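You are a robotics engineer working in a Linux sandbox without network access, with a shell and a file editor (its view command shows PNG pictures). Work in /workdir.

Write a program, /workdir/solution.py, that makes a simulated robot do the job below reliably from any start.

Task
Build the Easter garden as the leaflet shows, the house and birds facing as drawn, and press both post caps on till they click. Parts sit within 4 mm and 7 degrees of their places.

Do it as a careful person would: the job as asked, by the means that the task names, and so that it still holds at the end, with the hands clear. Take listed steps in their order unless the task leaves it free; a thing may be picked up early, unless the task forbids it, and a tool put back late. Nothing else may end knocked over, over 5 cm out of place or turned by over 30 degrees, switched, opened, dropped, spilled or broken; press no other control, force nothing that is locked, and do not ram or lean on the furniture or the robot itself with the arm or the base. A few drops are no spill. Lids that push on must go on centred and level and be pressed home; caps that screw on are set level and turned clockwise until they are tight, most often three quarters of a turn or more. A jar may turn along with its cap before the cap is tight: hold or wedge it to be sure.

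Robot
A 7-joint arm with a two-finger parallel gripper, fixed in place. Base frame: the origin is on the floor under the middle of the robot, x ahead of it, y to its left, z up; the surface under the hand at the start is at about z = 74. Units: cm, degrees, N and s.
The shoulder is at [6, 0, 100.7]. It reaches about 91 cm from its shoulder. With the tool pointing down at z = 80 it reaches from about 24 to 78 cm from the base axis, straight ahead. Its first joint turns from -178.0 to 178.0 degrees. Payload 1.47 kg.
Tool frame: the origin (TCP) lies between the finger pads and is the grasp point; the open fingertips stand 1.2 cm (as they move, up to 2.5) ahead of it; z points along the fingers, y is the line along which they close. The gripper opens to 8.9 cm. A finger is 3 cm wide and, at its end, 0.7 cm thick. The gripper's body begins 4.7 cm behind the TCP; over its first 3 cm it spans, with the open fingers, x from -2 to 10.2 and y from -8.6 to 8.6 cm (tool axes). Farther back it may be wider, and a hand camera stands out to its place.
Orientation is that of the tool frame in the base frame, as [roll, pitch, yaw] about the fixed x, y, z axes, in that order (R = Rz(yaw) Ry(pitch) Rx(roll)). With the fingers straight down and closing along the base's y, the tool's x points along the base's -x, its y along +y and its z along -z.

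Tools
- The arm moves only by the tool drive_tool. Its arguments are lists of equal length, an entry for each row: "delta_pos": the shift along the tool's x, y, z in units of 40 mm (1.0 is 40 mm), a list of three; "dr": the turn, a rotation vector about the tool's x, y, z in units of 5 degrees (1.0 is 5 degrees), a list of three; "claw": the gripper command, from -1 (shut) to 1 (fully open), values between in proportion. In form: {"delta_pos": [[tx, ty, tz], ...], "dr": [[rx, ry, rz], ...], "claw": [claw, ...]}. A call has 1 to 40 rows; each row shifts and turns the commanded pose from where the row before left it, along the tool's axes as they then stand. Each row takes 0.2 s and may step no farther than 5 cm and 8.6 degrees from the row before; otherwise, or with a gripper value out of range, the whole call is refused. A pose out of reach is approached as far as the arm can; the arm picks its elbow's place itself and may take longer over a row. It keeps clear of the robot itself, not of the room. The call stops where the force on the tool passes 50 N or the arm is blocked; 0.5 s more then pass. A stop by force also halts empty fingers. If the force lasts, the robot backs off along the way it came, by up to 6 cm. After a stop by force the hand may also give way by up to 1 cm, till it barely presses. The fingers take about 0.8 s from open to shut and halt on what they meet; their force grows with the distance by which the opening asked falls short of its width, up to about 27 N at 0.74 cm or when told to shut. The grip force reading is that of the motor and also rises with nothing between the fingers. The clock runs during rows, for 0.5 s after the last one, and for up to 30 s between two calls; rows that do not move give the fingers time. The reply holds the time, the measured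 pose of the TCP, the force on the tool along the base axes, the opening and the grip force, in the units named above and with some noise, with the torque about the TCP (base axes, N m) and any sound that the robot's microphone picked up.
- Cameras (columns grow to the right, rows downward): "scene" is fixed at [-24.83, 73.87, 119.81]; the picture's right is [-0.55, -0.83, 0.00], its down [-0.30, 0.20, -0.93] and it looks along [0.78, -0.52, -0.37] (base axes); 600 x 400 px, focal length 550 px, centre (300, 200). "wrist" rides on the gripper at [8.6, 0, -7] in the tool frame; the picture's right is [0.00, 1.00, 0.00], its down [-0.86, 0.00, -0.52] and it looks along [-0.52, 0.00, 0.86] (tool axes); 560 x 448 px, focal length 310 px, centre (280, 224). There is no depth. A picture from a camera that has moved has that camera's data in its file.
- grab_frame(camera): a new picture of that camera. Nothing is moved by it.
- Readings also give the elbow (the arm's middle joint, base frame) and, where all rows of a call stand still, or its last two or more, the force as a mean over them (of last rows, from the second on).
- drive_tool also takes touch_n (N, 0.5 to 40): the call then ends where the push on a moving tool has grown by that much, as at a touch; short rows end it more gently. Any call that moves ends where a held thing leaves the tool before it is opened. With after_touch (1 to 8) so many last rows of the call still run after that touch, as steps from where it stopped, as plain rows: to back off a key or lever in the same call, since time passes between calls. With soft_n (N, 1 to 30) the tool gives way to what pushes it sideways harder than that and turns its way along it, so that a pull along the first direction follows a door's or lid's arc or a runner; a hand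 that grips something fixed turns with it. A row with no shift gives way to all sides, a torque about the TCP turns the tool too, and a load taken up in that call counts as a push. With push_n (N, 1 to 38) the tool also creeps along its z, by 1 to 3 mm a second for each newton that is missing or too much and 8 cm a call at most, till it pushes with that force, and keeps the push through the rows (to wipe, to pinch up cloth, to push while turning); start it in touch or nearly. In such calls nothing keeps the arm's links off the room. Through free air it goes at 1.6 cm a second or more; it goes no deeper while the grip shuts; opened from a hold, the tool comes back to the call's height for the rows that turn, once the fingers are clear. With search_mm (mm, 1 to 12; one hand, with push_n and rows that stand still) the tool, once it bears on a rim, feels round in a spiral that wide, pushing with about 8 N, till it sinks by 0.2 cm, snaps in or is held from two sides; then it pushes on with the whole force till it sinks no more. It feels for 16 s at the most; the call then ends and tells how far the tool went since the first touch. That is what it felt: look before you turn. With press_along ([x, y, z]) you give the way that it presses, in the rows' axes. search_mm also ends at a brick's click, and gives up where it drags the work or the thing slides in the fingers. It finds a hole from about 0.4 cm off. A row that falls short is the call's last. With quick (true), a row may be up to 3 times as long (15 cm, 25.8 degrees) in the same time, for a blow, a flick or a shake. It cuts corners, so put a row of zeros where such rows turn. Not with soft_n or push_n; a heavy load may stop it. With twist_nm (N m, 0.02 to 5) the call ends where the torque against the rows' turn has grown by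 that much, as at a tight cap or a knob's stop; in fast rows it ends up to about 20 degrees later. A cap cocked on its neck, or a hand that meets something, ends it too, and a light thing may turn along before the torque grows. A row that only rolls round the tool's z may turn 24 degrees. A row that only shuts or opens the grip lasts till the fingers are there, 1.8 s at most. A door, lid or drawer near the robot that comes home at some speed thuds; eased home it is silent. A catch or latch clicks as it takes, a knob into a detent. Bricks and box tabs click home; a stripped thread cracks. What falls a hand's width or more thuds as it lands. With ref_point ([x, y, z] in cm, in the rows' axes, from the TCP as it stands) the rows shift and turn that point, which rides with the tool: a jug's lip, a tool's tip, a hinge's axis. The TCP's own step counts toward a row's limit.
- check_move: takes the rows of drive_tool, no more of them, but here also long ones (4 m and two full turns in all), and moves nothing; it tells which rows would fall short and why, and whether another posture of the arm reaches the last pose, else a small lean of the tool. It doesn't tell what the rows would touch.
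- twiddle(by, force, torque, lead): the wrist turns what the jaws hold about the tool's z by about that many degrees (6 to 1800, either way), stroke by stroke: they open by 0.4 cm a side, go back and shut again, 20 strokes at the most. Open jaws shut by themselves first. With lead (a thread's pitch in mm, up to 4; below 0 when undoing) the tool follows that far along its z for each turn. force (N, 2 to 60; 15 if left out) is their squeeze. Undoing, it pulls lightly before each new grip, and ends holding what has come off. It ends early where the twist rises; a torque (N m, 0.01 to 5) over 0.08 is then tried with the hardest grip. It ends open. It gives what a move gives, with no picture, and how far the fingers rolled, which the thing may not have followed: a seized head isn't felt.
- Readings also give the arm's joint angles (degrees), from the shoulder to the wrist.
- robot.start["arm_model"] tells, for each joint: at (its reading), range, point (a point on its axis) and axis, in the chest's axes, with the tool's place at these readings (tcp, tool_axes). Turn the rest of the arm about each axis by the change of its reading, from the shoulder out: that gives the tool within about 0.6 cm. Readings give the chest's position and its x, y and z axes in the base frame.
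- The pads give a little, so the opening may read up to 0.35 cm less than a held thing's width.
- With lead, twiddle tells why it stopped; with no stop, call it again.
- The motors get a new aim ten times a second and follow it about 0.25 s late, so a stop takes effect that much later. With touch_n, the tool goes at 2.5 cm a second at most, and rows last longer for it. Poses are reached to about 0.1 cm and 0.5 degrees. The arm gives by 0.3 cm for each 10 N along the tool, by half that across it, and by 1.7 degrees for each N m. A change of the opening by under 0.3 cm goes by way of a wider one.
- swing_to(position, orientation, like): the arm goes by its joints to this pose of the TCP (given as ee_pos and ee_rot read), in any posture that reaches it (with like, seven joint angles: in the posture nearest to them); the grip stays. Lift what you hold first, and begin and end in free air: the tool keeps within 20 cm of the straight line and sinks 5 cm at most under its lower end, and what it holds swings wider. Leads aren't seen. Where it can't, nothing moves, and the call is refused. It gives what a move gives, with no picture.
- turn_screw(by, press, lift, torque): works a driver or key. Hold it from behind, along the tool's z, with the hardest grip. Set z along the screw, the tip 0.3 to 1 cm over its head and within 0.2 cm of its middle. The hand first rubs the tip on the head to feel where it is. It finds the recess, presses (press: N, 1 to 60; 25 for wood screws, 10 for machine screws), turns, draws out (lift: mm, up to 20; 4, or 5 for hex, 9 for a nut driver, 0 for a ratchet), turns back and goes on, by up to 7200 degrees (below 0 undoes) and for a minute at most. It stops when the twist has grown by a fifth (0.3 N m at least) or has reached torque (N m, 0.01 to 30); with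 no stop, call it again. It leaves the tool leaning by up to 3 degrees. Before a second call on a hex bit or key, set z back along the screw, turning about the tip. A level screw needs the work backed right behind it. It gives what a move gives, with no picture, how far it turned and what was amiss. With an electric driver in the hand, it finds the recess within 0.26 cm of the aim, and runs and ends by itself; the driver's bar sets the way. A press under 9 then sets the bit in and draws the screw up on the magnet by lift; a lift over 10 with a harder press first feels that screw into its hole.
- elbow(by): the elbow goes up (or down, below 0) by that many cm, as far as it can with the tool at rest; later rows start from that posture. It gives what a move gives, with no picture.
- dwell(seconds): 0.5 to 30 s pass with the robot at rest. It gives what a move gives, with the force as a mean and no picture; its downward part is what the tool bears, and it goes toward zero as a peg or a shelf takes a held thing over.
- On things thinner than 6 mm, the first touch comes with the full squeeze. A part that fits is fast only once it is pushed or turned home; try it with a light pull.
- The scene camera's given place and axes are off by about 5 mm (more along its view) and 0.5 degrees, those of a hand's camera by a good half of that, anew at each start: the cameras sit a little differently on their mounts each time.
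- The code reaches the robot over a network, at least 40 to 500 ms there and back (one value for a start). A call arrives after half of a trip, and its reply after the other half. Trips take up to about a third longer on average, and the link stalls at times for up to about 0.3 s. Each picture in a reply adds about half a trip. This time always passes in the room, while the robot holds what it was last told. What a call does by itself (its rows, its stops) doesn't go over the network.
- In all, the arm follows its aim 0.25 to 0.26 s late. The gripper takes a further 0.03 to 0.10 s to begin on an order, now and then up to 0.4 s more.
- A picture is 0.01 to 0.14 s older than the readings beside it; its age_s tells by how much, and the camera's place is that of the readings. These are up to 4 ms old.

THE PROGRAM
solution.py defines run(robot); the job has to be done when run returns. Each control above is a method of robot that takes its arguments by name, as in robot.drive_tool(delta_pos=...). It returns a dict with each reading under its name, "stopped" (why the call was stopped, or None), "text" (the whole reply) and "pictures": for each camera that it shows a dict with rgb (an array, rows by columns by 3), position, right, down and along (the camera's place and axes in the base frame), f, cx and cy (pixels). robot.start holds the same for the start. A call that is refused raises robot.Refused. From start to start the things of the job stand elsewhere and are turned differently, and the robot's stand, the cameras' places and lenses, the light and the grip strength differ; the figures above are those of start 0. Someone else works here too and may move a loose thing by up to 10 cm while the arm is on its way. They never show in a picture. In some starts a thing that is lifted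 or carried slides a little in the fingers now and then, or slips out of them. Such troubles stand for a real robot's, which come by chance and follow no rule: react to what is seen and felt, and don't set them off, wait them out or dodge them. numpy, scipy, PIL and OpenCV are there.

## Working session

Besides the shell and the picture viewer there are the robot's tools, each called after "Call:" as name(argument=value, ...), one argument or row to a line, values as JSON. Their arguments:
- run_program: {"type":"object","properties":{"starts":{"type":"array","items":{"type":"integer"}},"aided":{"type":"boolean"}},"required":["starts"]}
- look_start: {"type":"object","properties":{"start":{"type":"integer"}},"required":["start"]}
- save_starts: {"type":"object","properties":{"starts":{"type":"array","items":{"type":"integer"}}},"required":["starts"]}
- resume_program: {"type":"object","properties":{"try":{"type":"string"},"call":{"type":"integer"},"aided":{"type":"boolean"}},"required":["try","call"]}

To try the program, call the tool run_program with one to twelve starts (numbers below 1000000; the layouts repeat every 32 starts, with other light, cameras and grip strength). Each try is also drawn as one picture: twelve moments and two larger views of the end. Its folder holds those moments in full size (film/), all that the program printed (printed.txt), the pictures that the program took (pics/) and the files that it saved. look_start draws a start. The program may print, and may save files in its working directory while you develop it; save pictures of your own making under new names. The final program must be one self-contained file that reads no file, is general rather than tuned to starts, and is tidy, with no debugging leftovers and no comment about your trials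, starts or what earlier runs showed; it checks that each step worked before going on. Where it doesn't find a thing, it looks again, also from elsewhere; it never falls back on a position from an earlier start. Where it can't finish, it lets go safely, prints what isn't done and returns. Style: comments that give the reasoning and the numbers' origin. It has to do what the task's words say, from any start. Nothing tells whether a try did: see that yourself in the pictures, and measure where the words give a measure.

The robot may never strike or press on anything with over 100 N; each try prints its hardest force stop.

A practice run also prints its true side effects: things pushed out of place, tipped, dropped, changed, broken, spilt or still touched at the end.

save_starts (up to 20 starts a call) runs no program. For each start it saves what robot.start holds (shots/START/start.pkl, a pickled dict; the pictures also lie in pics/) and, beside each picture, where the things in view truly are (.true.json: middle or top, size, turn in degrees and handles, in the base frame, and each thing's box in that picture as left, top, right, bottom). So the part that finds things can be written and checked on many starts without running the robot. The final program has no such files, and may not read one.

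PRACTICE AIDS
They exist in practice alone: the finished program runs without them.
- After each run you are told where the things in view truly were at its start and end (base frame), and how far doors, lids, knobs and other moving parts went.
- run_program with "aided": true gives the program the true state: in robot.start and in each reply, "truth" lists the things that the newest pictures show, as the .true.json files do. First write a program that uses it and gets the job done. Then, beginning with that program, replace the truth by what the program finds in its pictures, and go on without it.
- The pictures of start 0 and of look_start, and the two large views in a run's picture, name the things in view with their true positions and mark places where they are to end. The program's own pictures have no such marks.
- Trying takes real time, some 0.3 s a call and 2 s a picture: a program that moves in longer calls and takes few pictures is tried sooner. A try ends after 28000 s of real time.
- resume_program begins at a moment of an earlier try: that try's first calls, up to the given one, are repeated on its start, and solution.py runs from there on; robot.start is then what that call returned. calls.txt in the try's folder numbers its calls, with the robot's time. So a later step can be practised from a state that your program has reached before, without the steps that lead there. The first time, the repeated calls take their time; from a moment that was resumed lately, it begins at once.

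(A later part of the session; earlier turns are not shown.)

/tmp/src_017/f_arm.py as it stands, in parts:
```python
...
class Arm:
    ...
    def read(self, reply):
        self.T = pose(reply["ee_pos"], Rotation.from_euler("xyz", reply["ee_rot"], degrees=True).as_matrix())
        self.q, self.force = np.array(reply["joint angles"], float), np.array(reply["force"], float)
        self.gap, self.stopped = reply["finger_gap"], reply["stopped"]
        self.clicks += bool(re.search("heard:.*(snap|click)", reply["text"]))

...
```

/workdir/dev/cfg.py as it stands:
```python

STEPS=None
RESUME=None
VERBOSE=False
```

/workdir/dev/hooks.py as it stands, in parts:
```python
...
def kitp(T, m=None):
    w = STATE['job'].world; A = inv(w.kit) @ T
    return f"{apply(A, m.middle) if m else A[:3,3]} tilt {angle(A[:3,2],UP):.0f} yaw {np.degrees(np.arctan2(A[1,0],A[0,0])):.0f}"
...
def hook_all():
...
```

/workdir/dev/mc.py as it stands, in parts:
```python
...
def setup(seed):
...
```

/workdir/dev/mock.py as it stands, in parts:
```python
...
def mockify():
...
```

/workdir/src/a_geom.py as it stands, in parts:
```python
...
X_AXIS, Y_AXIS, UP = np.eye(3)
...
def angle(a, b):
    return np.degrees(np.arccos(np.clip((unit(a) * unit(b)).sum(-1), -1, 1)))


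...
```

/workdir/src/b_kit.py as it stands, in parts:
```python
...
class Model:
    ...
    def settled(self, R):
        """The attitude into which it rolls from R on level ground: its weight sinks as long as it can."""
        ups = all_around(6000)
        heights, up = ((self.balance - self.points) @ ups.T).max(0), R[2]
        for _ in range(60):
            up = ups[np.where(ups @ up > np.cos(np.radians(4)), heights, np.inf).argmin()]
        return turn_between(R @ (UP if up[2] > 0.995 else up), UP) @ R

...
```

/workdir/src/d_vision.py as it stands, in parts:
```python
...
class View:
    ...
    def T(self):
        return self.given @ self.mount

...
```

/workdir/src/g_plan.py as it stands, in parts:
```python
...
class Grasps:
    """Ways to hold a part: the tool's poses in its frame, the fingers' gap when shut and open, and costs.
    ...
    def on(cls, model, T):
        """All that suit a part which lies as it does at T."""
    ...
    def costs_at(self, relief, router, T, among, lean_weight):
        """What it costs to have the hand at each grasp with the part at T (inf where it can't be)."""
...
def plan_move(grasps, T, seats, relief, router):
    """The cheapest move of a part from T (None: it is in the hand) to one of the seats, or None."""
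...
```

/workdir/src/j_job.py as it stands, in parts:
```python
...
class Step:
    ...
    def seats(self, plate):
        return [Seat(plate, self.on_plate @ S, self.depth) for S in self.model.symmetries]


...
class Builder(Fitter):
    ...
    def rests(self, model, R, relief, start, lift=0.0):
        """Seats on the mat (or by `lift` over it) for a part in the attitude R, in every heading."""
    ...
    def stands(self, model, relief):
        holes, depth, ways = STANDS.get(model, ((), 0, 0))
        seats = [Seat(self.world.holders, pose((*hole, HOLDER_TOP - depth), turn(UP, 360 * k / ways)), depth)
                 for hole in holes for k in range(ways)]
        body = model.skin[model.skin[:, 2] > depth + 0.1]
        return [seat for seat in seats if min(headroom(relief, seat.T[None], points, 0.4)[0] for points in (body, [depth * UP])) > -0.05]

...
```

```bash
cd /workdir; cat src/b_kit.py; cat src/e_world.py src/f_arm.py
```

```text
ROUND = 24  # so many turns stand for all those of a round part


class Model:
    """A rigid thing made of convex solids, in its own frame. It looks the same in `ways` turns about z."""

    def __init__(self, *solids, ways=1):
        self.ways, self.round = ways, ways == ROUND
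        self.symmetries = [pose(R=turn(UP, 360 * k / ways)) for k in range(ways)]
        self.solids = [Solid(*s) for s in solids]
        self.bulk = [s for s in self.solids if not s.mark]
        self.points = np.vstack([s.points for s in self.bulk])
        self.middle = (self.points.min(0) + self.points.max(0)) / 2
        self.radius = np.linalg.norm(self.points - self.middle, axis=1).max()
        self.paints = np.array([s.paint for s in self.solids] + [""])
        self.edges = np.concatenate([s.points[s.ends] for s in self.solids])
        self.sides = np.concatenate([s.sides for s in self.solids])
        self.sharp = np.concatenate([s.sharp for s in self.solids])
        volumes = [ConvexHull(s.points).volume for s in self.bulk]
        self.core = self.bulk[np.argmax(volumes)]
        self.balance = np.average([s.points.mean(0) for s in self.bulk], axis=0, weights=volumes)
        self.corners = self.points[np.unique((self.points @ all_around(60).T).argmax(0))]

    def distance(self, points):
        return np.min([s.distance(points) for s in self.bulk], axis=0)

    def settled(self, R):
        """The attitude into which it rolls from R on level ground: its weight sinks as long as it can."""
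        ups = all_around(6000)
        heights, up = ((self.balance - self.points) @ ups.T).max(0), R[2]
        for _ in range(60):
            up = ups[np.where(ups @ up > np.cos(np.radians(4)), heights, np.inf).argmin()]
        return turn_between(R @ (UP if up[2] > 0.995 else up), UP) @ R

    def aspects(self):
        """What shows from each of many sides: 80 surface points, their solids and the area they stand for."""
        sides, step = all_around(150), self.radius / 22
        grid = np.stack(np.meshgrid(*[np.arange(-22.0, 23) * step] * 2), -1).reshape(-1, 2)
        points, solids, areas = [], [], []
        for side in sides:
            origin = self.middle + 30 * self.radius * side
            rays = unit(self.middle + grid @ turn_between(UP, side)[:, :2].T - origin)
            depth, solid = cast(self.solids, origin, rays)
            hits = np.nonzero(solid >= 0)[0]
            some = hits[(np.arange(80) * 0.618 % 1 * len(hits)).astype(int)]
            points.append(origin + rays[some] * depth[some, None])
            solids.append(solid[some])
            areas.append(len(hits) * step ** 2)
        return sides, np.float32(points), np.array(solids), np.array(areas)

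    def skin(self):
        """Points all over the surface."""
        return np.vstack([self.points, self.aspects[1].reshape(-1, 3)[::23]])


# ---------------------------------------------------------------------------------------------
# The kit. Its sizes and paints were measured from camera pictures of the parts.
# The kit's frame lies on the mat under the middle of the rail: x runs along the fence to the
# right, y away from the robot. The plate's frame is the same, 15 cm farther back. A part's frame
# has its origin at the foot and z up.
# ---------------------------------------------------------------------------------------------

MAT_THICKNESS = 0.6
PLATE_AT = pose((0, 15, 0))
PLATE_TOP = 2.0
FENCE_Y = 5.6
POST_XS = (-12.0, 12.0)
PICKET_XS = (-8.5, -5.1, -1.7, 1.7, 5.1, 8.5)
TULIP_HOLES = {"red": (4.8, 1.2), "pink": (8.1, 1.2), "purple": (11.4, 1.2)}
HOUSE_HOLE, HEN_HOLE, EGG_HOLE = (-9.2, 0.2), (-0.8, 0.2), (9.6, -4.4)
CHICK_HOLES = ((-4.8, -4.8), (3.4, -4.6))
PEG = 1.1  # length of the pegs under the parts
SOCKET = 1.2  # depth of the holes, which pickets and stems go into fully
SMALL_PEG = block(0.78, 0.78, 0.05, PEG), "wood"  # its chamfered end doesn't show


def opening(wide, deep, z, x=0.0, y=0.0):
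    return block(wide, deep, z - 0.01, z + 0.003, x, y), "hole", True


def plate_model():
    corner = 1.3
    outline = [(sx * (14 - corner + corner * np.cos(a)), sy * (7.5 - corner + corner * np.sin(a)), z)
               for a in np.radians([0, 30, 60, 90]) for sx in (1, -1) for sy in (1, -1) for z in (0, PLATE_TOP)]
    return Model((outline, "green"),
                 *[opening(1.02, 1.02, PLATE_TOP, x, FENCE_Y) for x in POST_XS],
                 *[opening(1.83, 0.53, PLATE_TOP, x, FENCE_Y) for x in PICKET_XS],
                 *[(lathe([(0.31, PLATE_TOP - 0.01), (0.31, PLATE_TOP + 0.003)], *at, 12), "hole", True)
                   for at in TULIP_HOLES.values()],
                 opening(2.43, 1.23, PLATE_TOP, *HOUSE_HOLE),
                 *[opening(0.83, 0.83, PLATE_TOP, *at) for at in (HEN_HOLE, EGG_HOLE, *CHICK_HOLES)])


def egg_model():
    def radius(z):  # two half ellipses that meet at the widest place
        return 1.3 * np.sqrt(np.clip(1 - ((z - 2.49) / np.where(z < 2.49, 1.655, 1.94)) ** 2, 0, 1))

    a = np.linspace(0, np.pi / 2, 6)
    z = np.r_[2.49 - 1.655 * np.cos(a[:-1]), 2.49 + 1.94 * np.sin(a)]
    return Model(SMALL_PEG, (lathe(zip(radius(z), z)), "teal"),
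                 *[(lathe([(radius(h) + 0.015, h) for h in (mid - 0.13, mid + 0.13)]), "white", True)
                   for mid in (2.23, 3.09)], ways=4)


def house_model():
    arch = [(0.89 * np.cos(a), 3.1 + 0.89 * np.sin(a)) for a in np.linspace(0, np.pi, 7)]
    return Model((block(2.4, 1.2, 0, PEG), "wood"), (block(4.8, 4.0, PEG, 5.69), "cream"),
                 (block(1.0, 1.0, 5.69, 6.76), "wood"),
                 (prism(arch + [(-0.89, PEG + 0.02), (0.89, PEG + 0.02)], -2.02, -1.99), "brown", True))


def beak(x0, x1, z):
    return np.vstack([box((x0,), (-0.23, 0.23), (z - 0.22, z + 0.22)), (x1, 0, z)]), "orange"


def tulip_model(paint):
    return Model((lathe([(0.3, 0), (0.3, 5)], sides=12), "stem"),
                 (lathe([(0.35, 4.83), (0.77, 5.03), (1.02, 5.5), (1.075, 6), (1.03, 6.6), (0.9, 7.25)]), paint),
                 ways=ROUND)


PLATE = plate_model()
# A post is 1.6 cm square, but its rounded edges draw its outline in.
POST = Model((block(0.97, 0.97, 0.02, PEG + 0.02), "wood"), (block(1.54, 1.54, PEG + 0.02, 4.68), "white"),
             (lathe([(0.255, 4.68), (0.255, 6.35), (0.2, 6.5)], sides=12), "wood"), ways=4)
PICKET = Model((prism([(-0.9, 0), (0.9, 0), (-0.9, 6.6), (0.9, 6.6), (-0.1, 7.8), (0.1, 7.8)], -0.25, 0.25), "white"),
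               ways=2)
RAIL = Model((block(26, 1.7, 0, 0.8), "white"),
             *[opening(2.09, 0.83, z, x) for x in PICKET_XS for z in (0.8, 0.007)],
             *[opening(0.78, 0.78, z, x) for x in POST_XS for z in (0.8, 0.007)], ways=2)
RAIL.symmetries += [S @ pose((0, 0, 0.8), turn(X_AXIS, 180)) for S in RAIL.symmetries]  # either side may be up
CAP = Model((lathe([(0.68, 0), (0.876, 0.2), (1, 0.45), (1.01, 1.15), (0.97, 1.45), (0.835, 1.72), (0.59, 1.92), (0, 2)]),
             "blue"), (lathe([(0.3, -0.003), (0.3, 0.01)], sides=12), "hole", True), ways=ROUND)
HOUSE = house_model()
ROOF = Model((prism([(-3.1, 0), (3.1, 0), (-3.1, 0.39), (3.1, 0.39), (0, 2.76)], -2.4, 2.4), "red"), opening(1.03, 1.03, 0.007), ways=2)
TULIPS = {paint: tulip_model(paint) for paint in TULIP_HOLES}
HEN = Model(SMALL_PEG, (lathe([(0.86, PEG), (1.01, 1.755)], sides=16), "orange"),
            (ball((0, 0, 2.75), (1.99, 1.3, 1.43)), "white"), (ball((1.21, 0, 4.41), (0.88, 0.88, 1.28), 0, 16), "white"),
            (box((0.755, 1.68), (-0.14, 0.14), (5.3, 6.1)), "red"), beak(1.97, 2.62, 4.82),
            (np.vstack([prism([(-1, 4.09), (-1.81, 2.87)], -0.34, 0.34),
                        prism([(-2.26, 4.42), (-2.14, 4.65)], -0.28, 0.28)]), "white"),
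            *[(ball((1.62, y, 4.74), [0.13] * 3, 0, 6), "black", True) for y in (-0.65, 0.65)])
CHICK = Model(SMALL_PEG, (ball((0, 0, 2.28), (1.416, 1.416, 1.44)), "yellow"),
              (ball((0.24, 0, 4.36), [1.04] * 3, 0, 16), "yellow"), beak(1.2, 1.83, 4.32),
              *[(ball((-0.08, y, 2.62), (0.81, 0.2, 0.66), 9.5, 10), "yellow") for y in (-1.29, 1.29)],
              *[(ball((0.99, y, 4.74), [0.15] * 3, 0, 6), "black", True) for y in (-0.47, 0.47)])
EGG = egg_model()
NAMES = {POST: "post", PICKET: "picket", RAIL: "rail", CAP: "cap", HOUSE: "house", ROOF: "roof", HEN: "hen",
         CHICK: "chick", EGG: "egg", **{tulip: paint + " tulip" for paint, tulip in TULIPS.items()}}

HOLDER_TOP = 1.3
RACKED_POSTS = [(x, 6.5) for x in (-21.5, -28)]
RACKED_PICKETS = [(x, y) for y in (14, 21) for x in (-20.5, -25.5, -30.5)]
RAIL_REST = 0.8
TULIP_STANDS = [(x, 21.5) for x in (20.5, 26, 31.5)]
PEG_STANDS = [(21, 14), (28, 14), (33.8, 14), (32, 5.5)]
HOUSE_STAND = (23.5, 5.5)
TABLE_FRONT = -10.3
MAT = Model((box((-39, 39), (-7, 26), (-MAT_THICKNESS, 0)), "mat"))
HOLDERS = Model(*[(block(wide, deep, 0, HOLDER_TOP, x, y), "wood") for x, y, wide, deep in (
                    (-24.75, 6.5, 10.1, 2.6), (-25.5, 14, 14, 2), (-25.5, 21, 14, 2), (26, 21.5, 14.2, 2),
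                    (27.4, 14, 16.4, 2.6), (23.5, 5.5, 4.8, 3.6), (32, 5.5, 3.2, 2.6))],
                *[(block(1, 4.4, 0, RAIL_REST, x), "wood") for x in (-8.5, 8.5)],
                *[(lathe([(0.2, 0), (0.2, 0.6)], x, -1.5, 8), "wood") for x, _ in RACKED_POSTS],
                *[opening(0.82, 0.82, HOLDER_TOP, *at) for at in PEG_STANDS],
                opening(2.42, 1.22, HOLDER_TOP, *HOUSE_STAND))
# The leaflet leans back on a foot 19 cm deep; the wedge takes in every lean from 58 to 70 degrees.
LEAFLET = Model(([(x, y, z) for x in (-21, 21) for y, z in ((0, 0), (0, 0.3), (10.5, 28.5), (16.5, 26), (19.1, 0))], "white"))


def fingertip(gap):
    """How far the fingertips stand ahead of the TCP: the fingers swing on 5.5 cm links."""
    return np.sqrt(5.5 ** 2 - (gap / 2 - 0.9) ** 2) - 2.99


def finger_blocks(gap):
    """The corners of each finger and of its knuckle in the tool's frame, as the wrist camera shows them."""
    outlines = ((1.5, [(0, 0), (0.72, 0), (1.3, 1.9), (1.5, 4.3), (0, 4.3)]),
                (1.8, [(0.1, 4.2), (2.0, 4.2), (3.7, 6.2), (4.2, 8.5), (0.1, 7.0)]))
    return [np.array([(x, side * (gap / 2 + out), fingertip(gap) - back) for out, back in outline for x in (-half, half)])
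            for half, outline in outlines for side in (1, -1)]


# ---------------------------------------------------------------------------------------------
# What is known about the table
# ---------------------------------------------------------------------------------------------

class Thing:
    """Something on the table. T is None while its place is unknown or it is in the hand."""

    def __init__(self, name, model, T=None, carrier=None):
        self.name, self.model, self.T = name, model, T
        self.carrier = carrier  # the plate or the holders, if it stands in one of their holes
        self.lost_at = None  # where it left the fingers
        self.fetched = False  # whether it lies where a rough pinch has put it
        self.shunned = []  # the tool's poses at grasps that failed


class Seat:
    """A pose for a part on a carrier, how deep the part goes in there, and a cost for choosing it."""

    def __init__(self, carrier, on_carrier, depth=0.0, cost=0.0):
        self.carrier, self.on_carrier, self.depth, self.cost = carrier, on_carrier, depth, cost

    @property
    def T(self):
        return self.carrier.T @ self.on_carrier


class Relief:
    """The height of everything on the table, on a grid in the kit's frame."""

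    CELL = 0.1
    LOW, HIGH = np.array([-70.0, -25.0]), np.array([70.0, 65.0])

    def __init__(self, kit, shapes, floor=-MAT_THICKNESS):
        self.from_base, self.wider = inv(kit), {}
        self.size = ((self.HIGH - self.LOW) / self.CELL).round().astype(int)
        self.heights = np.full(self.size, kit[2, 3] + floor, np.float32)
        for model, T in shapes:
            for solid in model.bulk:
                self.add(solid, self.from_base @ T, kit[2, 3])

    def add(self, solid, T, base):
        cells = (apply(T, solid.points)[:, :2] - self.LOW) / self.CELL
        low, high = np.clip([np.floor(cells.min(0)), np.ceil(cells.max(0)) + 1], 0, self.size).astype(int)
        if (high <= low).any():
            return
        covered = np.zeros(high - low, np.uint8)
        cv2.fillConvexPoly(covered, cv2.convexHull((16 * (cells - low)[:, ::-1]).round().astype(np.int32)), 1, shift=4)
        i, j = np.array(np.nonzero(covered)) + low[:, None]
        normals = solid.planes[:, :3] @ T[:3, :3].T
        upper = normals[:, 2] > 0.1
        normals, offsets = normals[upper], solid.planes[upper, 3] - normals[upper] @ T[:3, 3]
        top = (-((np.c_[i, j] * self.CELL + self.LOW) @ normals[:, :2].T + offsets) / normals[:, 2]).min(1)
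        self.heights[i, j] = np.maximum(self.heights[i, j], top + base)

    def at(self, points, margin=0.0):
        """The greatest height within `margin` of each point."""
        pooled = 5 if margin > 1 else 1  # wide margins make do with a coarser grid
        if margin not in self.wider:
            heights = cv2.dilate(self.heights, np.ones((pooled, pooled), np.uint8))[::pooled, ::pooled]
            width = 2 * round(margin / (pooled * self.CELL)) + 1
            self.wider[margin] = cv2.dilate(heights, cv2.getStructuringElement(cv2.MORPH_ELLIPSE, (width, width)))
        cells = points @ np.float32(self.from_base[:2, :3].T) + np.float32(self.from_base[:2, 3] - self.LOW)
        cells = np.clip(cells / (pooled * self.CELL) + 0.5, 0, np.float32(self.size // pooled - 1)).astype(np.int32)
        return self.wider[margin][cells[..., 0], cells[..., 1]]


class World:
    """The kit as it comes: posts and pickets in their racks, the rail on its rests, the rest loose."""

    def __init__(self, plate, views):
        kit = plate @ inv(PLATE_AT)
        self.mat, self.holders = Thing("mat", MAT, kit), Thing("holders", HOLDERS, kit)
        self.plate, self.leaflet = Thing("plate", PLATE, plate), Thing("leaflet", LEAFLET)
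        self.parts = [Thing(NAMES[model], model, kit @ pose((*at, z)), self.holders) for model, places, z in (
            (POST, RACKED_POSTS, HOLDER_TOP - PEG), (PICKET, RACKED_PICKETS, HOLDER_TOP - SOCKET),
            (RAIL, [(0, 0)], RAIL_REST)) for at in places]
        # Large and plain parts come first: once found, they no longer pass for others.
        self.parts += [Thing(NAMES[model], model) for model in (ROOF, HOUSE, HEN, CHICK, CHICK, EGG, CAP, CAP, *TULIPS.values())]
        self.ground = Relief(kit, self.shapes(*self.parts))
        # The mat is grey, so its colour in the pictures is the tint of the light and the camera.
        bare = apply(kit, box(np.arange(-37.0, 38), (-5, -3, 3, 24.5), (0,)))
        seen = np.vstack([view.rgb[tuple(pixels[view.shows(pixels)].astype(int).T[::-1])]
                          for view in views for pixels in [view.pixels(bare)]])
        self.tint = np.median(seen / (seen.mean(1, keepdims=True) + 1e-3), axis=0)

    @property
    def kit(self):
        return self.holders.T

    def things(self, *skip):
        return [t for t in (self.mat, self.holders, self.plate, self.leaflet, *self.parts) if t.T is not None and t not in skip]

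    def shapes(self, *skip):
        return [(t.model, t.T) for t in self.things(*skip)]

    def screens(self, *skip):
        """The shapes that can hide something."""
        return self.shapes(self.mat, *skip)

    def relief(self, *skip):
        return Relief(self.kit, self.shapes(*skip))

    def shift(self, carrier, T):
        """Puts the plate or the holders at T, with all that stands in them."""
        change = T @ inv(carrier.T)
        for thing in self.things():
            if carrier in (thing, thing.carrier) or (thing is self.mat and carrier is self.holders):
                thing.T = change @ thing.T
        self.ground = self.relief(self.leaflet, *self.parts)


# ---------------------------------------------------------------------------------------------
# Moving the arm
# ---------------------------------------------------------------------------------------------

class Arm:
    """The robot's controls in terms of poses. Rows add to the commanded pose, so that is kept as `aim`."""

    WIDEST = 8.88
    GIVE = np.array([0.015, 0.015, 0.03])  # cm per N across and along the tool

    def __init__(self, robot):
        self.robot, self.kinematics = robot, Kinematics(robot.start)
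        self.clicks = 0  # heard so far
        self.read(robot.start)
        self.aim, self.asked_gap, self.mount = self.T, self.gap, np.eye(4)
        self.camera = inv(self.T) @ camera_pose(robot.start["pictures"]["wrist"])

    def read(self, reply):
        self.T = pose(reply["ee_pos"], Rotation.from_euler("xyz", reply["ee_rot"], degrees=True).as_matrix())
        self.q, self.force = np.array(reply["joint angles"], float), np.array(reply["force"], float)
        self.gap, self.stopped = reply["finger_gap"], reply["stopped"]
        self.clicks += bool(re.search("heard:.*(snap|click)", reply["text"]))

    def swing(self, T, q):
        self.read(self.robot.swing_to(position=T[:3, 3].tolist(), like=q.tolist(),
                                      orientation=Rotation.from_matrix(T[:3, :3]).as_euler("xyz", degrees=True).tolist()))
        self.aim = self.T if self.stopped else T

    def drive(self, shifts, turns, **options):
        """Rows in cm and degrees."""
        claw = float(np.clip(2 * self.asked_gap / self.WIDEST - 1, -1, 1))
        self.read(self.robot.drive_tool(delta_pos=(np.array(shifts) / 4).tolist(), dr=(np.array(turns) / 5).tolist(),
                                        claw=[claw] * len(shifts), **options))
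        if self.stopped:
            load = self.force @ self.T[:3, :3] * (np.linalg.norm(self.force) > 3)
            self.aim = self.T @ pose(-self.GIVE * load)

    def line(self, T, step=1.5, **options):
        """Goes straight to T in rows of `step` cm (0.2 s each)."""
        move = inv(self.aim) @ T
        twist = Rotation.from_matrix(move[:3, :3]).as_rotvec()
        rows = int(np.clip(np.ceil(max(np.linalg.norm(move[:3, 3]) / step, np.degrees(np.linalg.norm(twist)) / 4)), 1, 40))
        shifts = Rotation.from_rotvec(np.outer(np.arange(rows), -twist / rows)).apply(move[:3, 3] / rows)
        self.aim = T
        self.drive(shifts, [np.degrees(twist) / rows] * rows, **options)

    def rise(self, height, step=1.5, **options):
        self.line(shifted(self.aim, height * UP), step, **options)

    def set_gap(self, gap):
        self.asked_gap = min(gap, self.WIDEST)
        self.line(self.aim)

    def look(self):
        """The arm never quite rests, so the tool's pose is taken anew from the picture's."""
        picture = self.robot.grab_frame(camera="wrist")["pictures"]["wrist"]
        self.T = camera_pose(picture) @ inv(self.camera)
        return View(picture, self.mount, self.T, self.gap)

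    def looking(self, target, along, distance, top, lift=0.0):
        """The tool's pose for the camera to look at the target, the picture's top toward `top`.

        `lift` (degrees) puts the target above the picture's middle, away from the fingers.
        """
        right = unit(np.cross(along, top))
        axes = np.array([right, np.cross(along, right), along]).T @ turn(X_AXIS, -lift)
        return pose(target - distance * along, axes) @ inv(self.camera)
```

```bash
cd /workdir; cat dev/mock.py | head -90; cat dev/hooks.py; cat dev/mk.sh
```

```text
"""Kinematic mock with perfect perception."""
from lib import *
STEPS=None; RESUME=None; VERBOSE=False; LOGNAME=os.environ.get('LOGNAME_','/tmp/mock.txt')
exec(compile(open('/workdir/dev/hooks.py').read(),'hooks','exec'))
class Refused(Exception): pass
class Fake:
    Refused=Refused
        st=Un(open(path,'rb')).load(); s.kin,s.q,s.T,s.gap=st['kin'],st['q'],st['aim'],st['asked']; s.width=0; s.start=s.reply(); s.time=0
    def reply(s,stopped=None):
        return {'ee_pos':s.T[:3,3].tolist(),'ee_rot':Rotation.from_matrix(s.T[:3,:3]).as_euler('xyz',degrees=True).tolist(),'joint angles':s.q.tolist(),'force':[0,0,0],'finger_gap':s.gap,'stopped':stopped,'text':''}
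    def swing_to(s,position,orientation,like):
        s.T=pose(position,Rotation.from_euler('xyz',orientation,degrees=True).as_matrix()); s.q=np.array(like); return s.reply()
    def drive_tool(s,delta_pos,dr,claw,**k):
        s.gap=max(s.width,(claw[0]+1)*4.44); Ts=[]; T=s.T
        for d,r in zip(delta_pos,dr): T=T@pose(np.array(d)*4,Rotation.from_rotvec(np.radians(np.array(r)*5)).as_matrix()); Ts.append(T)
        for T in Ts[::-4][::-1]:
            q,ok=s.kin.inverse(T,s.q)
            if not ok[0]: log('!! OUT OF REACH in line', s.q.round()); s.T=s.kin.forward(q)[0][0]; s.q=q[0]; return s.reply()
            s.q,s.T=q[0],T
        return s.reply()
def mockify():
    Arm.look=lambda s:None
    Scout.track=lambda s,c,v:True
    def locate(s,part):
        if part.T is None: raise Setback('unknown')
        v=s.views_of(apply(part.T, part.model.corners), (20, 25, 31), 3, 35, [part])
        if len(v)<2: raise Setback('too few views')
        return v
    Scout.locate=locate
    def last_look(s,part,views): pass
    Fitter.last_look=last_look; Fitter.regard=lambda s,c,**k:True
    pk=Fitter.pick
    def pick(s,part,move,views):
        r=s.robot.r; r.width=0; sg=s.arm.set_gap
        def set_gap(g):
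            r.width=move.width if g==0 else 0; sg(g)
        s.arm.set_gap=set_gap
        try: return pk(s,part,move,views)
        finally: del s.arm.set_gap
    Fitter.pick=pick
    def ins(s,seat): s.arm.line(s.over(seat,seat.depth+1.2)); s.arm.line(s.over(seat,0)); s.arm.clicks+=s.part.model is CAP; return True
    Fitter.insert=ins; Fitter.set_down=ins
    lg=Fitter.let_go
    def let_go(s,o,c): s.robot.r.width=0; lg(s,o,c)
    Fitter.let_go=let_go
    def standing(s,part,seat,views): return 0.0
    Fitter.standing=standing; Fitter.faces_right=lambda s,p,t:True
    def click_on(s,cap,c): s.press(cap,25)
    Builder.click_on=click_on
def start(path,steps=None):
    global STEPS; STEPS=steps; STATE['mock']=True
    return load_job(Spy(Fake(path)),path)


# ---- development hooks ----
import pickle, time, os, traceback, re, copy
np.set_printoptions(precision=2, suppress=True, linewidth=220)
LOG = open(globals().get('LOGNAME', 'log.txt'), 'w'); T0 = time.time(); STATE = dict(calls=0, depth=0, job=None, pics=[])
ALL = [MAT, HOLDERS, PLATE, LEAFLET, POST, PICKET, RAIL, CAP, HOUSE, ROOF, HEN, CHICK, EGG, *TULIPS.values()]
def log(*a):
    LOG.write(f"[{STATE['calls']:4d} {time.time()-T0:5.0f}] " + '  ' * STATE['depth'] + ' '.join(map(str, a)) + '\n'); LOG.flush()
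class Pk(pickle.Pickler):
    def persistent_id(self, o):
        if isinstance(o, Model): return ALL.index(o)
        if isinstance(o, Relief): return 'relief'
        if isinstance(o, type) and o in (World, Thing, Seat, Kinematics, Step): return o.__name__
class Un(pickle.Unpickler):
    def persistent_load(self, i): return None if i == 'relief' else globals()[i] if isinstance(i, str) else ALL[i]
def kitp(T, m=None):
    w = STATE['job'].world; A = inv(w.kit) @ T
    return f"{apply(A, m.middle) if m else A[:3,3]} tilt {angle(A[:3,2],UP):.0f} yaw {np.degrees(np.arctan2(A[1,0],A[0,0])):.0f}"
def snap(job):
    w = job.world
    return None if w is None else dict(things=[(t.name, ALL.index(t.model), t.T, None if t.carrier is None else t.carrier.name) for t in (w.mat, w.holders, w.plate, w.leaflet, *w.parts)],
                                       tint=w.tint, held=job.held if job.part else None, part=job.part and w.parts.index(job.part))
class Spy:
    def __init__(s, r): s.r = r; s.start = r.start; s.Refused = r.Refused
    def __getattr__(s, n):
        f = getattr(s.r, n)
        def g(**k):
            STATE['calls'] += 1
            try: o = f(**k)
            except s.r.Refused as e: log('REFUSED', n, e); raise
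            job = STATE['job']
            if n == 'grab_frame':
                if job: STATE['pics'].append(dict(call=STATE['calls'], cam=k['camera'], pic={a: b for a, b in o['pictures'][k['camera']].items() if a != 'rgb'}, T=camera_pose(o['pictures'][k['camera']]) @ inv(job.arm.camera), gap=job.arm.gap, mount=job.arm.mount.copy(), snap=snap(job), truth=o.get('truth')))
            else:
                extra = [l for l in o['text'].split('\n') if l and not re.match(r'(time|ee_pos|ee_rot|force|torque|finger_gap|grasp_force|joint angles|elbow|chest|joints allow|stopped in)', l) and not (l.startswith('mean force') and 'push_n' not in k)]
                opts = {a: b for a, b in k.items() if a in ('touch_n', 'push_n', 'search_mm')}
                if extra or o['stopped'] or np.linalg.norm(o['force']) > 3 or STATE.get('verbose'):
                    h = ''
                    if STATE.get('seat') and job.part: 
                        F = inv(STATE['seat'].T) @ pose(o['ee_pos'], Rotation.from_euler('xyz', o['ee_rot'], degrees=True).as_matrix()) @ job.held
                        h = 'foot %s %.1f' % (F[:3, 3], np.degrees(np.arctan2(F[1, 0], F[0, 0])))
                    log('.', *opts.values(), 'F', o['force'], 'gap', o['finger_gap'], h, '|', (o['stopped'] or '').replace('stopped in ', '').replace('the force on the tool changed by as much as was asked', 'TOUCH').split(';')[0][:90], '|', ' '.join(extra)[:200])
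            return o
        return g
def wrap(cls, name, before=None, after=None):
    f = getattr(cls, name)
    def g(self, *a, **k):
        if before:
            t = before(self, *a, **k)
            if t: log(name, t)
        STATE['depth'] += 1
        try: r = f(self, *a, **k)
        except Setback as e: log('SETBACK in', name, e); raise
        finally: STATE['depth'] -= 1
        if after:
            t = after(self, r, *a, **k)
            if t: log(name, '->', t)
        return r
    setattr(cls, name, g)
def sight(s): return f"sup {s.support:.2f} paint {s.paint:.1f} area {s.area:.1f} merit {s.merit:.1f}"
def movetxt(job, part, pl):
    if not pl: return 'NONE'
    m = pl; K = job.world.kit; a, b = inv(K) @ part.T @ m.tool, inv(K) @ m.seat.T @ m.tool
    return f"{'ROUGH ' * m.rough}to {m.seat.carrier.name} {kitp(m.seat.T)} cost {m.cost:.1f} risk {m.risk:.1f} w {m.width:.2f} open {m.opening:.1f} lean {angle(a[:3,2],-UP):.0f}/{angle(b[:3,2],-UP):.0f} cam {a[:3,0].round(1)} {b[:3,0].round(1)} tcp {m.tool[:3,3]}"
def reg_before(job, c, *a, **k): STATE['washeld'] = job.held
def reg(job, r, c, *a, **k):
    H, H0 = job.held, STATE['washeld']; e = difference(H, H0, np.zeros(3))
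    return f"{r} foot moved {e[:3]} turn(tool) {np.degrees(e[3:]).round(1)} spin {np.degrees(e[3:]) @ H0[:3,2]:.1f}"
def save_state(job, name):
    with open(name, 'wb') as f:
        Pk(f).dump(dict(calls=STATE['calls'], world=job.world, steps=job.steps, clicks=job.arm.clicks, kin=job.arm.kinematics, mount=job.arm.mount, camera=job.arm.camera, aim=job.arm.aim, asked=job.arm.asked_gap, q=job.arm.q))
    pickle.dump(STATE['pics'], open('pics.pkl', 'wb'))
def step_before(job, step):
    if not STATE.get('mock'): save_state(job, f"state{STATE['calls']:04d}.pkl")
    return f"==== {step.index} {NAMES[step.model]} move {step.moves}"
def ins_before(job, seat): STATE['seat'] = seat; STATE['verbose'] = VERBOSE
def ins_after(job, r, seat): STATE['seat'] = None; STATE['verbose'] = False
def track_before(job, c, v): STATE['was'] = c.T
def track_after(job, r, c, v):
    e = difference(c.T, STATE['was'], c.model.middle)
    if not r or np.abs(e[:2]).max() > 0.06 or abs(e[5]) > 0.004: return f"{c.name} {r} {e[:2]} {np.degrees(e[5]):.2f}"
def sink_before(job, seat, force):
    F = inv(seat.T) @ job.arm.T @ job.held; A = inv(seat.T) @ job.arm.aim @ job.held
    STATE['hover'] = f"aim {A[:2,3]} {np.degrees(np.arctan2(A[1,0],A[0,0])):.1f} hover {F[:3,3]}"
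def sink_after(job, r, seat, force):
    F = inv(seat.T) @ job.arm.T @ job.held
    return f"{'HARD ' * (force > 4)}{STATE['hover']} end {F[:3,3]} {np.degrees(np.arctan2(F[1,0],F[0,0])):.1f} F {job.arm.force}"
_steps = leaflet_steps
def leaflet_steps():
    s = _steps()
    for k, x in enumerate(s): x.index = k
    return [s[k] for k in STEPS] if STEPS is not None else s
def hook_all():
    wrap(Builder, 'work_on', step_before)
    wrap(Builder, 'plan', None, lambda j, r, p, s: movetxt(j, p, r))
    wrap(Builder, 'plan_aside', None, lambda j, r, p: movetxt(j, p, r))
    wrap(Builder, 'clear_away', lambda j, p: p.name)
    wrap(Builder, 'make_room', lambda j, p: p.name)
    wrap(Builder, 'inspect', lambda j: 'all')
    wrap(Builder, 'recover', lambda j: 'holding' if j.part else None)
    wrap(Scout, 'identify', None, lambda j, r, p, *a, **k: f"{p.name} " + (kitp(p.T, p.model) + ' ' + sight(r) if r else 'NONE'))
    wrap(Scout, 'search', lambda j, p, *a: p.name)
    wrap(Scout, 'track', track_before, track_after)
    wrap(Scout, 'get_bearings', None, lambda j, r: f"kit {j.world.kit[:3,3]} mount {j.arm.mount[:3,3]} leaflet {kitp(j.world.leaflet.T)}")
    wrap(Fitter, 'pick', None, lambda j, r, p, m, v: f"gap {j.arm.gap} of {m.width} off {(j.held @ m.tool)[:3,3]}")
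    wrap(Fitter, 'last_look', lambda j, p, v: STATE.update(wasp=p.T), lambda j, r, p, v: f"{difference(p.T, STATE['wasp'], p.model.middle)[:3]}")
    wrap(Fitter, 'regard', reg_before, reg)
    wrap(Fitter, 'replan', lambda j, *a: 'now')
    wrap(Fitter, 'insert', ins_before, ins_after)
    wrap(Fitter, 'sink', sink_before, sink_after)
    wrap(Fitter, 'held_sideways', None, lambda j, r: str(r))
    wrap(Fitter, 'standing', None, lambda j, r, p, s, v: f"{p.name} {r if r is None else round(r,2)} n{len(v)} {difference(p.T, s.T, p.model.middle)[:3]} turn {differ(p.model, p.T, s.T)[1]:.1f}")
    wrap(Fitter, 'faces_right', None, lambda j, r, p, s: str(r))
    wrap(Fitter, 'press', lambda j, p, f: f"{p.name} {f}")
def load_job(robot, path):
    st = Un(open(path, 'rb')).load(); job = Builder.__new__(Builder); arm = Arm.__new__(Arm)
    arm.robot, arm.kinematics, arm.mount, arm.camera, arm.aim, arm.asked_gap, arm.clicks = robot, st['kin'], st['mount'], st['camera'], st['aim'], st['asked'], 0
    arm.read(robot.start); arm.clicks = st.get('clicks', 0)
    job.robot, job.arm, job.rng, job.router, job.world, job.part, job.held = robot, arm, np.random.default_rng(0), Router(arm.kinematics), st['world'], None, None
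    for t in job.world.parts: t.__dict__.setdefault('lost_at', None); t.__dict__.setdefault('fetched', False)
    job.world.shift(job.world.plate, job.world.plate.T); STATE.update(job=job, calls=st['calls'])
    old = {s.index: s for s in st.get('steps', [])}
    job.steps = [old.get(s.index, s) for s in leaflet_steps()]
    job.get_bearings = lambda: None
    return job
_run, _Builder = run, Builder
def run(robot):
    spy = Spy(robot); hook_all()
    if 'extra_hooks' in globals(): extra_hooks()
    def make(robot):
        STATE['job'] = load_job(spy, RESUME) if RESUME else _Builder(spy)
        return STATE['job']
    try:
        job = make(spy); real = globals()['Builder']; globals()['Builder'] = type('B', (), dict(__new__=lambda c, r: job)); 
        try: _run(spy)
        finally: globals()['Builder'] = real
    except Exception: log(traceback.format_exc()); print(traceback.format_exc()[-600:])
    pickle.dump(STATE['pics'], open('pics.pkl', 'wb')); log('end')
#!/bin/bash
# mk.sh [STEPS] [RESUME] [VERBOSE] [extra.py]
cd /workdir; printf '\nSTEPS=%s\nRESUME=%s\nVERBOSE=%s\n' "${1:-None}" "${2:-None}" "${3:-False}" > dev/cfg.py
cat src/*.py dev/cfg.py dev/hooks.py $4 > solution.py; python3 -m py_compile solution.py
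```

```bash
cd /workdir; cat src/h_scout.py
```

```text
# ---------------------------------------------------------------------------------------------
# Going about and looking
# ---------------------------------------------------------------------------------------------

class Setback(Exception):
    """Something didn't go as planned; the step begins again from what is seen then."""


class NoWay(Setback):
    """The arm can't get to a pose."""


class Scout:
    """Takes the hand from place to place, and keeps the world up to date with its camera."""

    TALLEST = 8.0  # no part reaches higher over the mat, however it lies
    SURVEY = ((-30, 8), (-10, -2), (14, 2), (36, -2), (48, 10), (38, 24), (24, 24))  # overlapping views of the mat and its surroundings

    def __init__(self, robot):
        self.robot, self.arm, self.rng = robot, Arm(robot), np.random.default_rng(0)
        self.router = Router(self.arm.kinematics)
        self.world = None
        self.part, self.held = None, None  # what is in the hand, and its pose in the tool's frame
        self.gripped, self.grip = None, None  # that pose when the fingers shut on it, and their gap then
        self.lay = None  # its pose before it was lifted

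    def load(self, gap=None):
        """The points that ride with the tool."""
        gap = self.arm.gap if gap is None else gap
        points = [HAND, both_sides(FINGER, gap)[0], both_sides(KNUCKLE, gap)[0]]
        return np.vstack(points + ([apply(self.held, self.part.model.skin)] if self.part else []))

    def go_on(self):
        """After a move that should meet nothing."""
        if self.arm.stopped:
            raise Setback("the arm stopped: " + self.arm.stopped)

    def open_to(self, gap, relief):
        """Sets the empty fingers, high enough for them to meet nothing."""
        arm = self.arm
        if abs(arm.asked_gap - gap) > 0.01:
            clear = raised(relief, arm.aim, np.vstack([self.load(), self.load(gap)]))
            if clear[2, 3] > arm.aim[2, 3] + 1:
                arm.line(clear)
            arm.set_gap(gap)

    def travel(self, T, relief, sag=0.0):
        """Up, over and down to T. What the hand holds may hang lower than thought by `sag`."""
        arm, load = self.arm, self.load()
        load = np.vstack([load, load[len(HAND):] - sag * arm.aim[2, :3]]) if sag else load
        clear = raised(relief, arm.aim, load)
        if clear[2, 3] > arm.aim[2, 3] + 0.3:
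            arm.line(clear)
            self.go_on()
        for refusals in range(3):
            routes = self.router.routes(relief, arm.q, arm.T, raised(relief, T, load), load)
            swings = next(itertools.islice(routes, refusals, None), None)
            if swings is None:
                break
            try:
                for swing in swings:
                    arm.swing(*swing)
                    self.go_on()
            except self.robot.Refused:
                continue
            if arm.aim[2, 3] > T[2, 3] + 0.1:
                arm.line(T, touch_n=6)
                self.go_on()
            return
        raise NoWay("no way there")

    def views_of(self, points, distances, count, slant, skip=(), cautious=False):
        """Pictures of some points. Cautious, the hand stays over whatever may lie about unseen."""
        world = self.world
        relief = Relief(world.kit, world.shapes(), self.TALLEST) if cautious else world.relief()
        if self.part is None:
            self.open_to(Arm.WIDEST, relief)
        views = []
        for T in self.router.viewpoints(self.arm, relief, world.screens(*skip), points, self.load(), distances, count, slant):
            with contextlib.suppress(NoWay):
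                self.travel(T, relief)
                views.append(self.arm.look())
        return views

    def find_plate(self):
        """The plate's rough pose and the picture of it, taken high over the green things that the scene camera sees."""
        arm = self.arm
        scene = View(self.robot.grab_frame(camera="scene")["pictures"]["scene"], np.eye(4))
        ahead = [turn(UP, a)[:2, 0] * 48 for a in (0, 35, -35, 70, -70)]
        for middle in [patch.mean(0) for patch in green_patches(scene)[:2]] + ahead:
            for _ in range(2):  # the second look is centred on the green that the first one shows
                T = arm.looking(np.r_[middle, TABLE_Z], -UP, 45, np.r_[middle, 0], 8)
                q, reached = arm.kinematics.inverse(T)
                if not reached[0]:
                    break
                try:
                    arm.swing(T, q[0])
                except self.robot.Refused:
                    break
                view = arm.look()
                plate, patches = plate_in(view), green_patches(view)
                if plate is not None:
                    return plate, view
                if not patches:
                    break
                middle = patches[0].mean(0)
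        raise Setback("the plate wasn't found")

    def get_bearings(self):
        """Finds the kit, corrects the camera's mount on the plate, and notes where every part lies."""
        self.arm.mount[:] = np.eye(4)
        plate, view = self.find_plate()
        self.world = world = World(plate, [view])
        world.leaflet.T = find_leaflet([Evidence(view, world)], world, self.rng)
        views = [view] + self.views_of(apply(plate, PLATE.corners), (27, 32), 3, 35, [world.plate], cautious=True)
        plate, support = calibrate(plate, views, world.screens(world.plate))
        if support < 0.7 or len(views) < 3:
            raise Setback("the pictures of the plate don't agree")
        leaflet, self.world = world.leaflet, World(plate, views)
        world, self.world.leaflet = self.world, leaflet
        views += self.survey()
        self.track(world.holders, views)
        leaflet.T = None
        leaflet.T = find_leaflet([Evidence(view, world) for view in views], world, self.rng)
        for part in [p for p in world.parts if p.T is None and not self.identify(p, views)]:
            with contextlib.suppress(Setback):  # it is looked for again when its turn comes
                self.search(part)

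    def survey(self, spots=SURVEY, slant=0):
        return [view for at in spots
                for view in self.views_of(apply(self.world.kit, [(*at, 0)]), (36, 42), 1, slant, self.world.parts, cautious=True)]

    def track(self, carrier, views):
        """Follows the plate or the holders, which lie loose on the table. Tells whether the views show it."""
        others = self.world.screens(carrier) + ([(self.part.model, self.arm.T @ self.held)] if self.part else [])

        def fitted(T):
            level = near(T, carrier.model.middle, (0.3, 0.3, 0.01), (0.01, 0.01, 1.5))
            return fit(carrier.model, T, views, level, (7, 4, 2.5, 1.5), others)

        T, support = fitted(carrier.T)
        if support < 0.6:
            T, support = max((fitted(shifted(carrier.T, by)) for by in box((-0.7, 0, 0.7), (-0.7, 0, 0.7), (0,))), key=lambda f: f[1])
        if support > 0.5:
            self.world.shift(carrier, T)
        return support > 0.5

    def refind_plate(self):
        world = self.world
        views = self.views_of(apply(world.plate.T, [PLATE.middle]), (42,), 1, 0, world.things(), cautious=True)
        if not self.track(world.plate, views):
            plate, view = self.find_plate()
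            world.shift(world.plate, shifted(plate, (world.kit[2, 3] - plate[2, 3]) * UP))
            self.track(world.plate, [view])

    def identify(self, part, views, around=None, within=np.inf, thorough=False):
        """Looks for a part in the views, and notes where it lies. Gives the sighting, if there is one."""
        world = self.world
        evidences, others = [Evidence(view, world, [part]) for view in views], world.screens(part)
        sightings = [] if part.T is None else [Sighting(part.model, part.T, evidences, others)]
        for rank, place in enumerate(spot(part.model, evidences, world, around, within)[:8]):
            if rank >= 2 and any(s.holds and s.support > 0.7 for s in sightings):
                break
            sightings.append(recognise(part.model, place, evidences, world, others, self.rng))
        best = max((s for s in sightings if s.holds), key=lambda s: s.merit, default=None)
        if best:
            best = refine(part.model, best, evidences, others) if thorough else best
            part.T = best.T
        return best

    def search(self, part, around=None):
        """Looks for a part where it last was, and failing that all over the table."""
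        def found_near(place):
            return self.identify(part, self.views_of(place[None], (32, 38), 3, 25, cautious=True), place, 20)

        part.T = part.carrier = None
        if around is not None and found_near(around):
            return
        # Each search looks from new places, behind the plate and at the mat's far left too.
        spots = np.array(self.SURVEY + ((4, 22), (-18, 24), (-42, 14))) + self.rng.uniform(-4, 4, 2)
        views = self.survey(spots, self.rng.uniform(0, 35))
        if self.identify(part, views):
            return
        if not any(map(found_near, spot(part.model, [Evidence(view, self.world) for view in views], self.world)[:3])):
            raise Setback("it is nowhere to be seen")

    def locate(self, part):
        """Measures a loose part's pose from close by, and sees to it that its neighbours are as noted."""
        for _ in range(3):
            if part.T is None:
                self.search(part, part.lost_at)
            place = apply(part.T, part.model.core.middle)
            views = self.views_of(apply(part.T, part.model.corners), (20, 25, 31), 3, 35, [part])
            if len(views) < 2 or not self.identify(part, views, place, 12, thorough=True):
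                self.search(part, place)
            elif np.linalg.norm(apply(part.T, part.model.core.middle) - place) < 4:  # else it was at the pictures' edge
                self.review(views, part)
                return views
        raise Setback("its pose stays unclear")

    def review(self, views, but):
        """Checks the other loose parts that the views show, and looks for those that are gone."""
        world = self.world
        for part in [p for p in world.parts if p is not but and p.T is not None and p.carrier is None]:
            place = apply(part.T, part.model.core.middle)
            showing = [view for view in views if view.shows(view.pixels(place), 25)]
            if len(showing) < 2:
                continue
            sighting = Sighting(part.model, part.T, [Evidence(view, world, [part]) for view in showing], world.screens(part))
            if sighting.holds and sighting.support > 0.6:
                part.T = sighting.T
            elif sighting.area > part.model.radius ** 2 and not self.identify(part, views, place, 14):
                self.search(part, place)
```

```bash
cd /workdir/dev; cat > t47.py <<'E'
import sys
sys.argv=['x','900','900']
src=open('mc.py').read().split("if __name__")[0]; exec(src)
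mockify(); hook_all()
for seed in (13,71):
    job,st,path=setup(seed); part=st.part; model=part.model
    relief=job.world.relief(part); R=model.settled(part.T[:3,:3])
    print(seed,part.name,kitp(part.T,model),'up in part frame',part.T[2,:3],R[2])
    stops=job.rests(model,R,relief,part.T[:3,3]); print(len(stops))
    for s in stops[:12:3]:
        g=Grasps.on(model,s.T); c=g.costs_at(relief,job.router,s.T,np.isfinite(g.cost),.7)
        ok=np.isfinite(c); lean=angle((s.T@g.tools)[:,:3,2],-UP); up=angle(g.tools[:,:3,2],-UP)
        mv=plan_move(g,s.T,st.seats(job.world.plate),relief,job.router); mv2=plan_move(g,s.T,job.stands(model,relief),relief,job.router)
        print(len(g.tools),ok.sum(),'max lean',lean[ok].max() if ok.any() else None,'least lean upright',up[ok].min() if ok.any() else None, mv and mv.cost, mv2 and mv2.cost)
E
OMP_NUM_THREADS=1 python3 t47.py
```

```text
13 chick [ 2.08 13.42  3.48] tilt 107 yaw -175 up in part frame [ 0.95 -0.14 -0.29] [ 0.94 -0.17 -0.29]
24
1620 269 max lean 61.805152987726196 least lean upright 46.90785305513263 None None
1620 224 max lean 61.805152987726196 least lean upright 46.90785305513263 None None
1620 271 max lean 61.805152987726196 least lean upright 47.92541578817216 None None
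1620 242 max lean 61.80515298772617 least lean upright 66.90785305513262 None None
71 picket [-10.28  21.95   2.76] tilt 90 yaw 180 up in part frame [-0.65 -0.76  0.  ] [-0.59 -0.8  -0.01]
17
3150 0 max lean None least lean upright None None None
3150 0 max lean None least lean upright None None None
3150 0 max lean None least lean upright None None None
3150 0 max lean None least lean upright None None None
```

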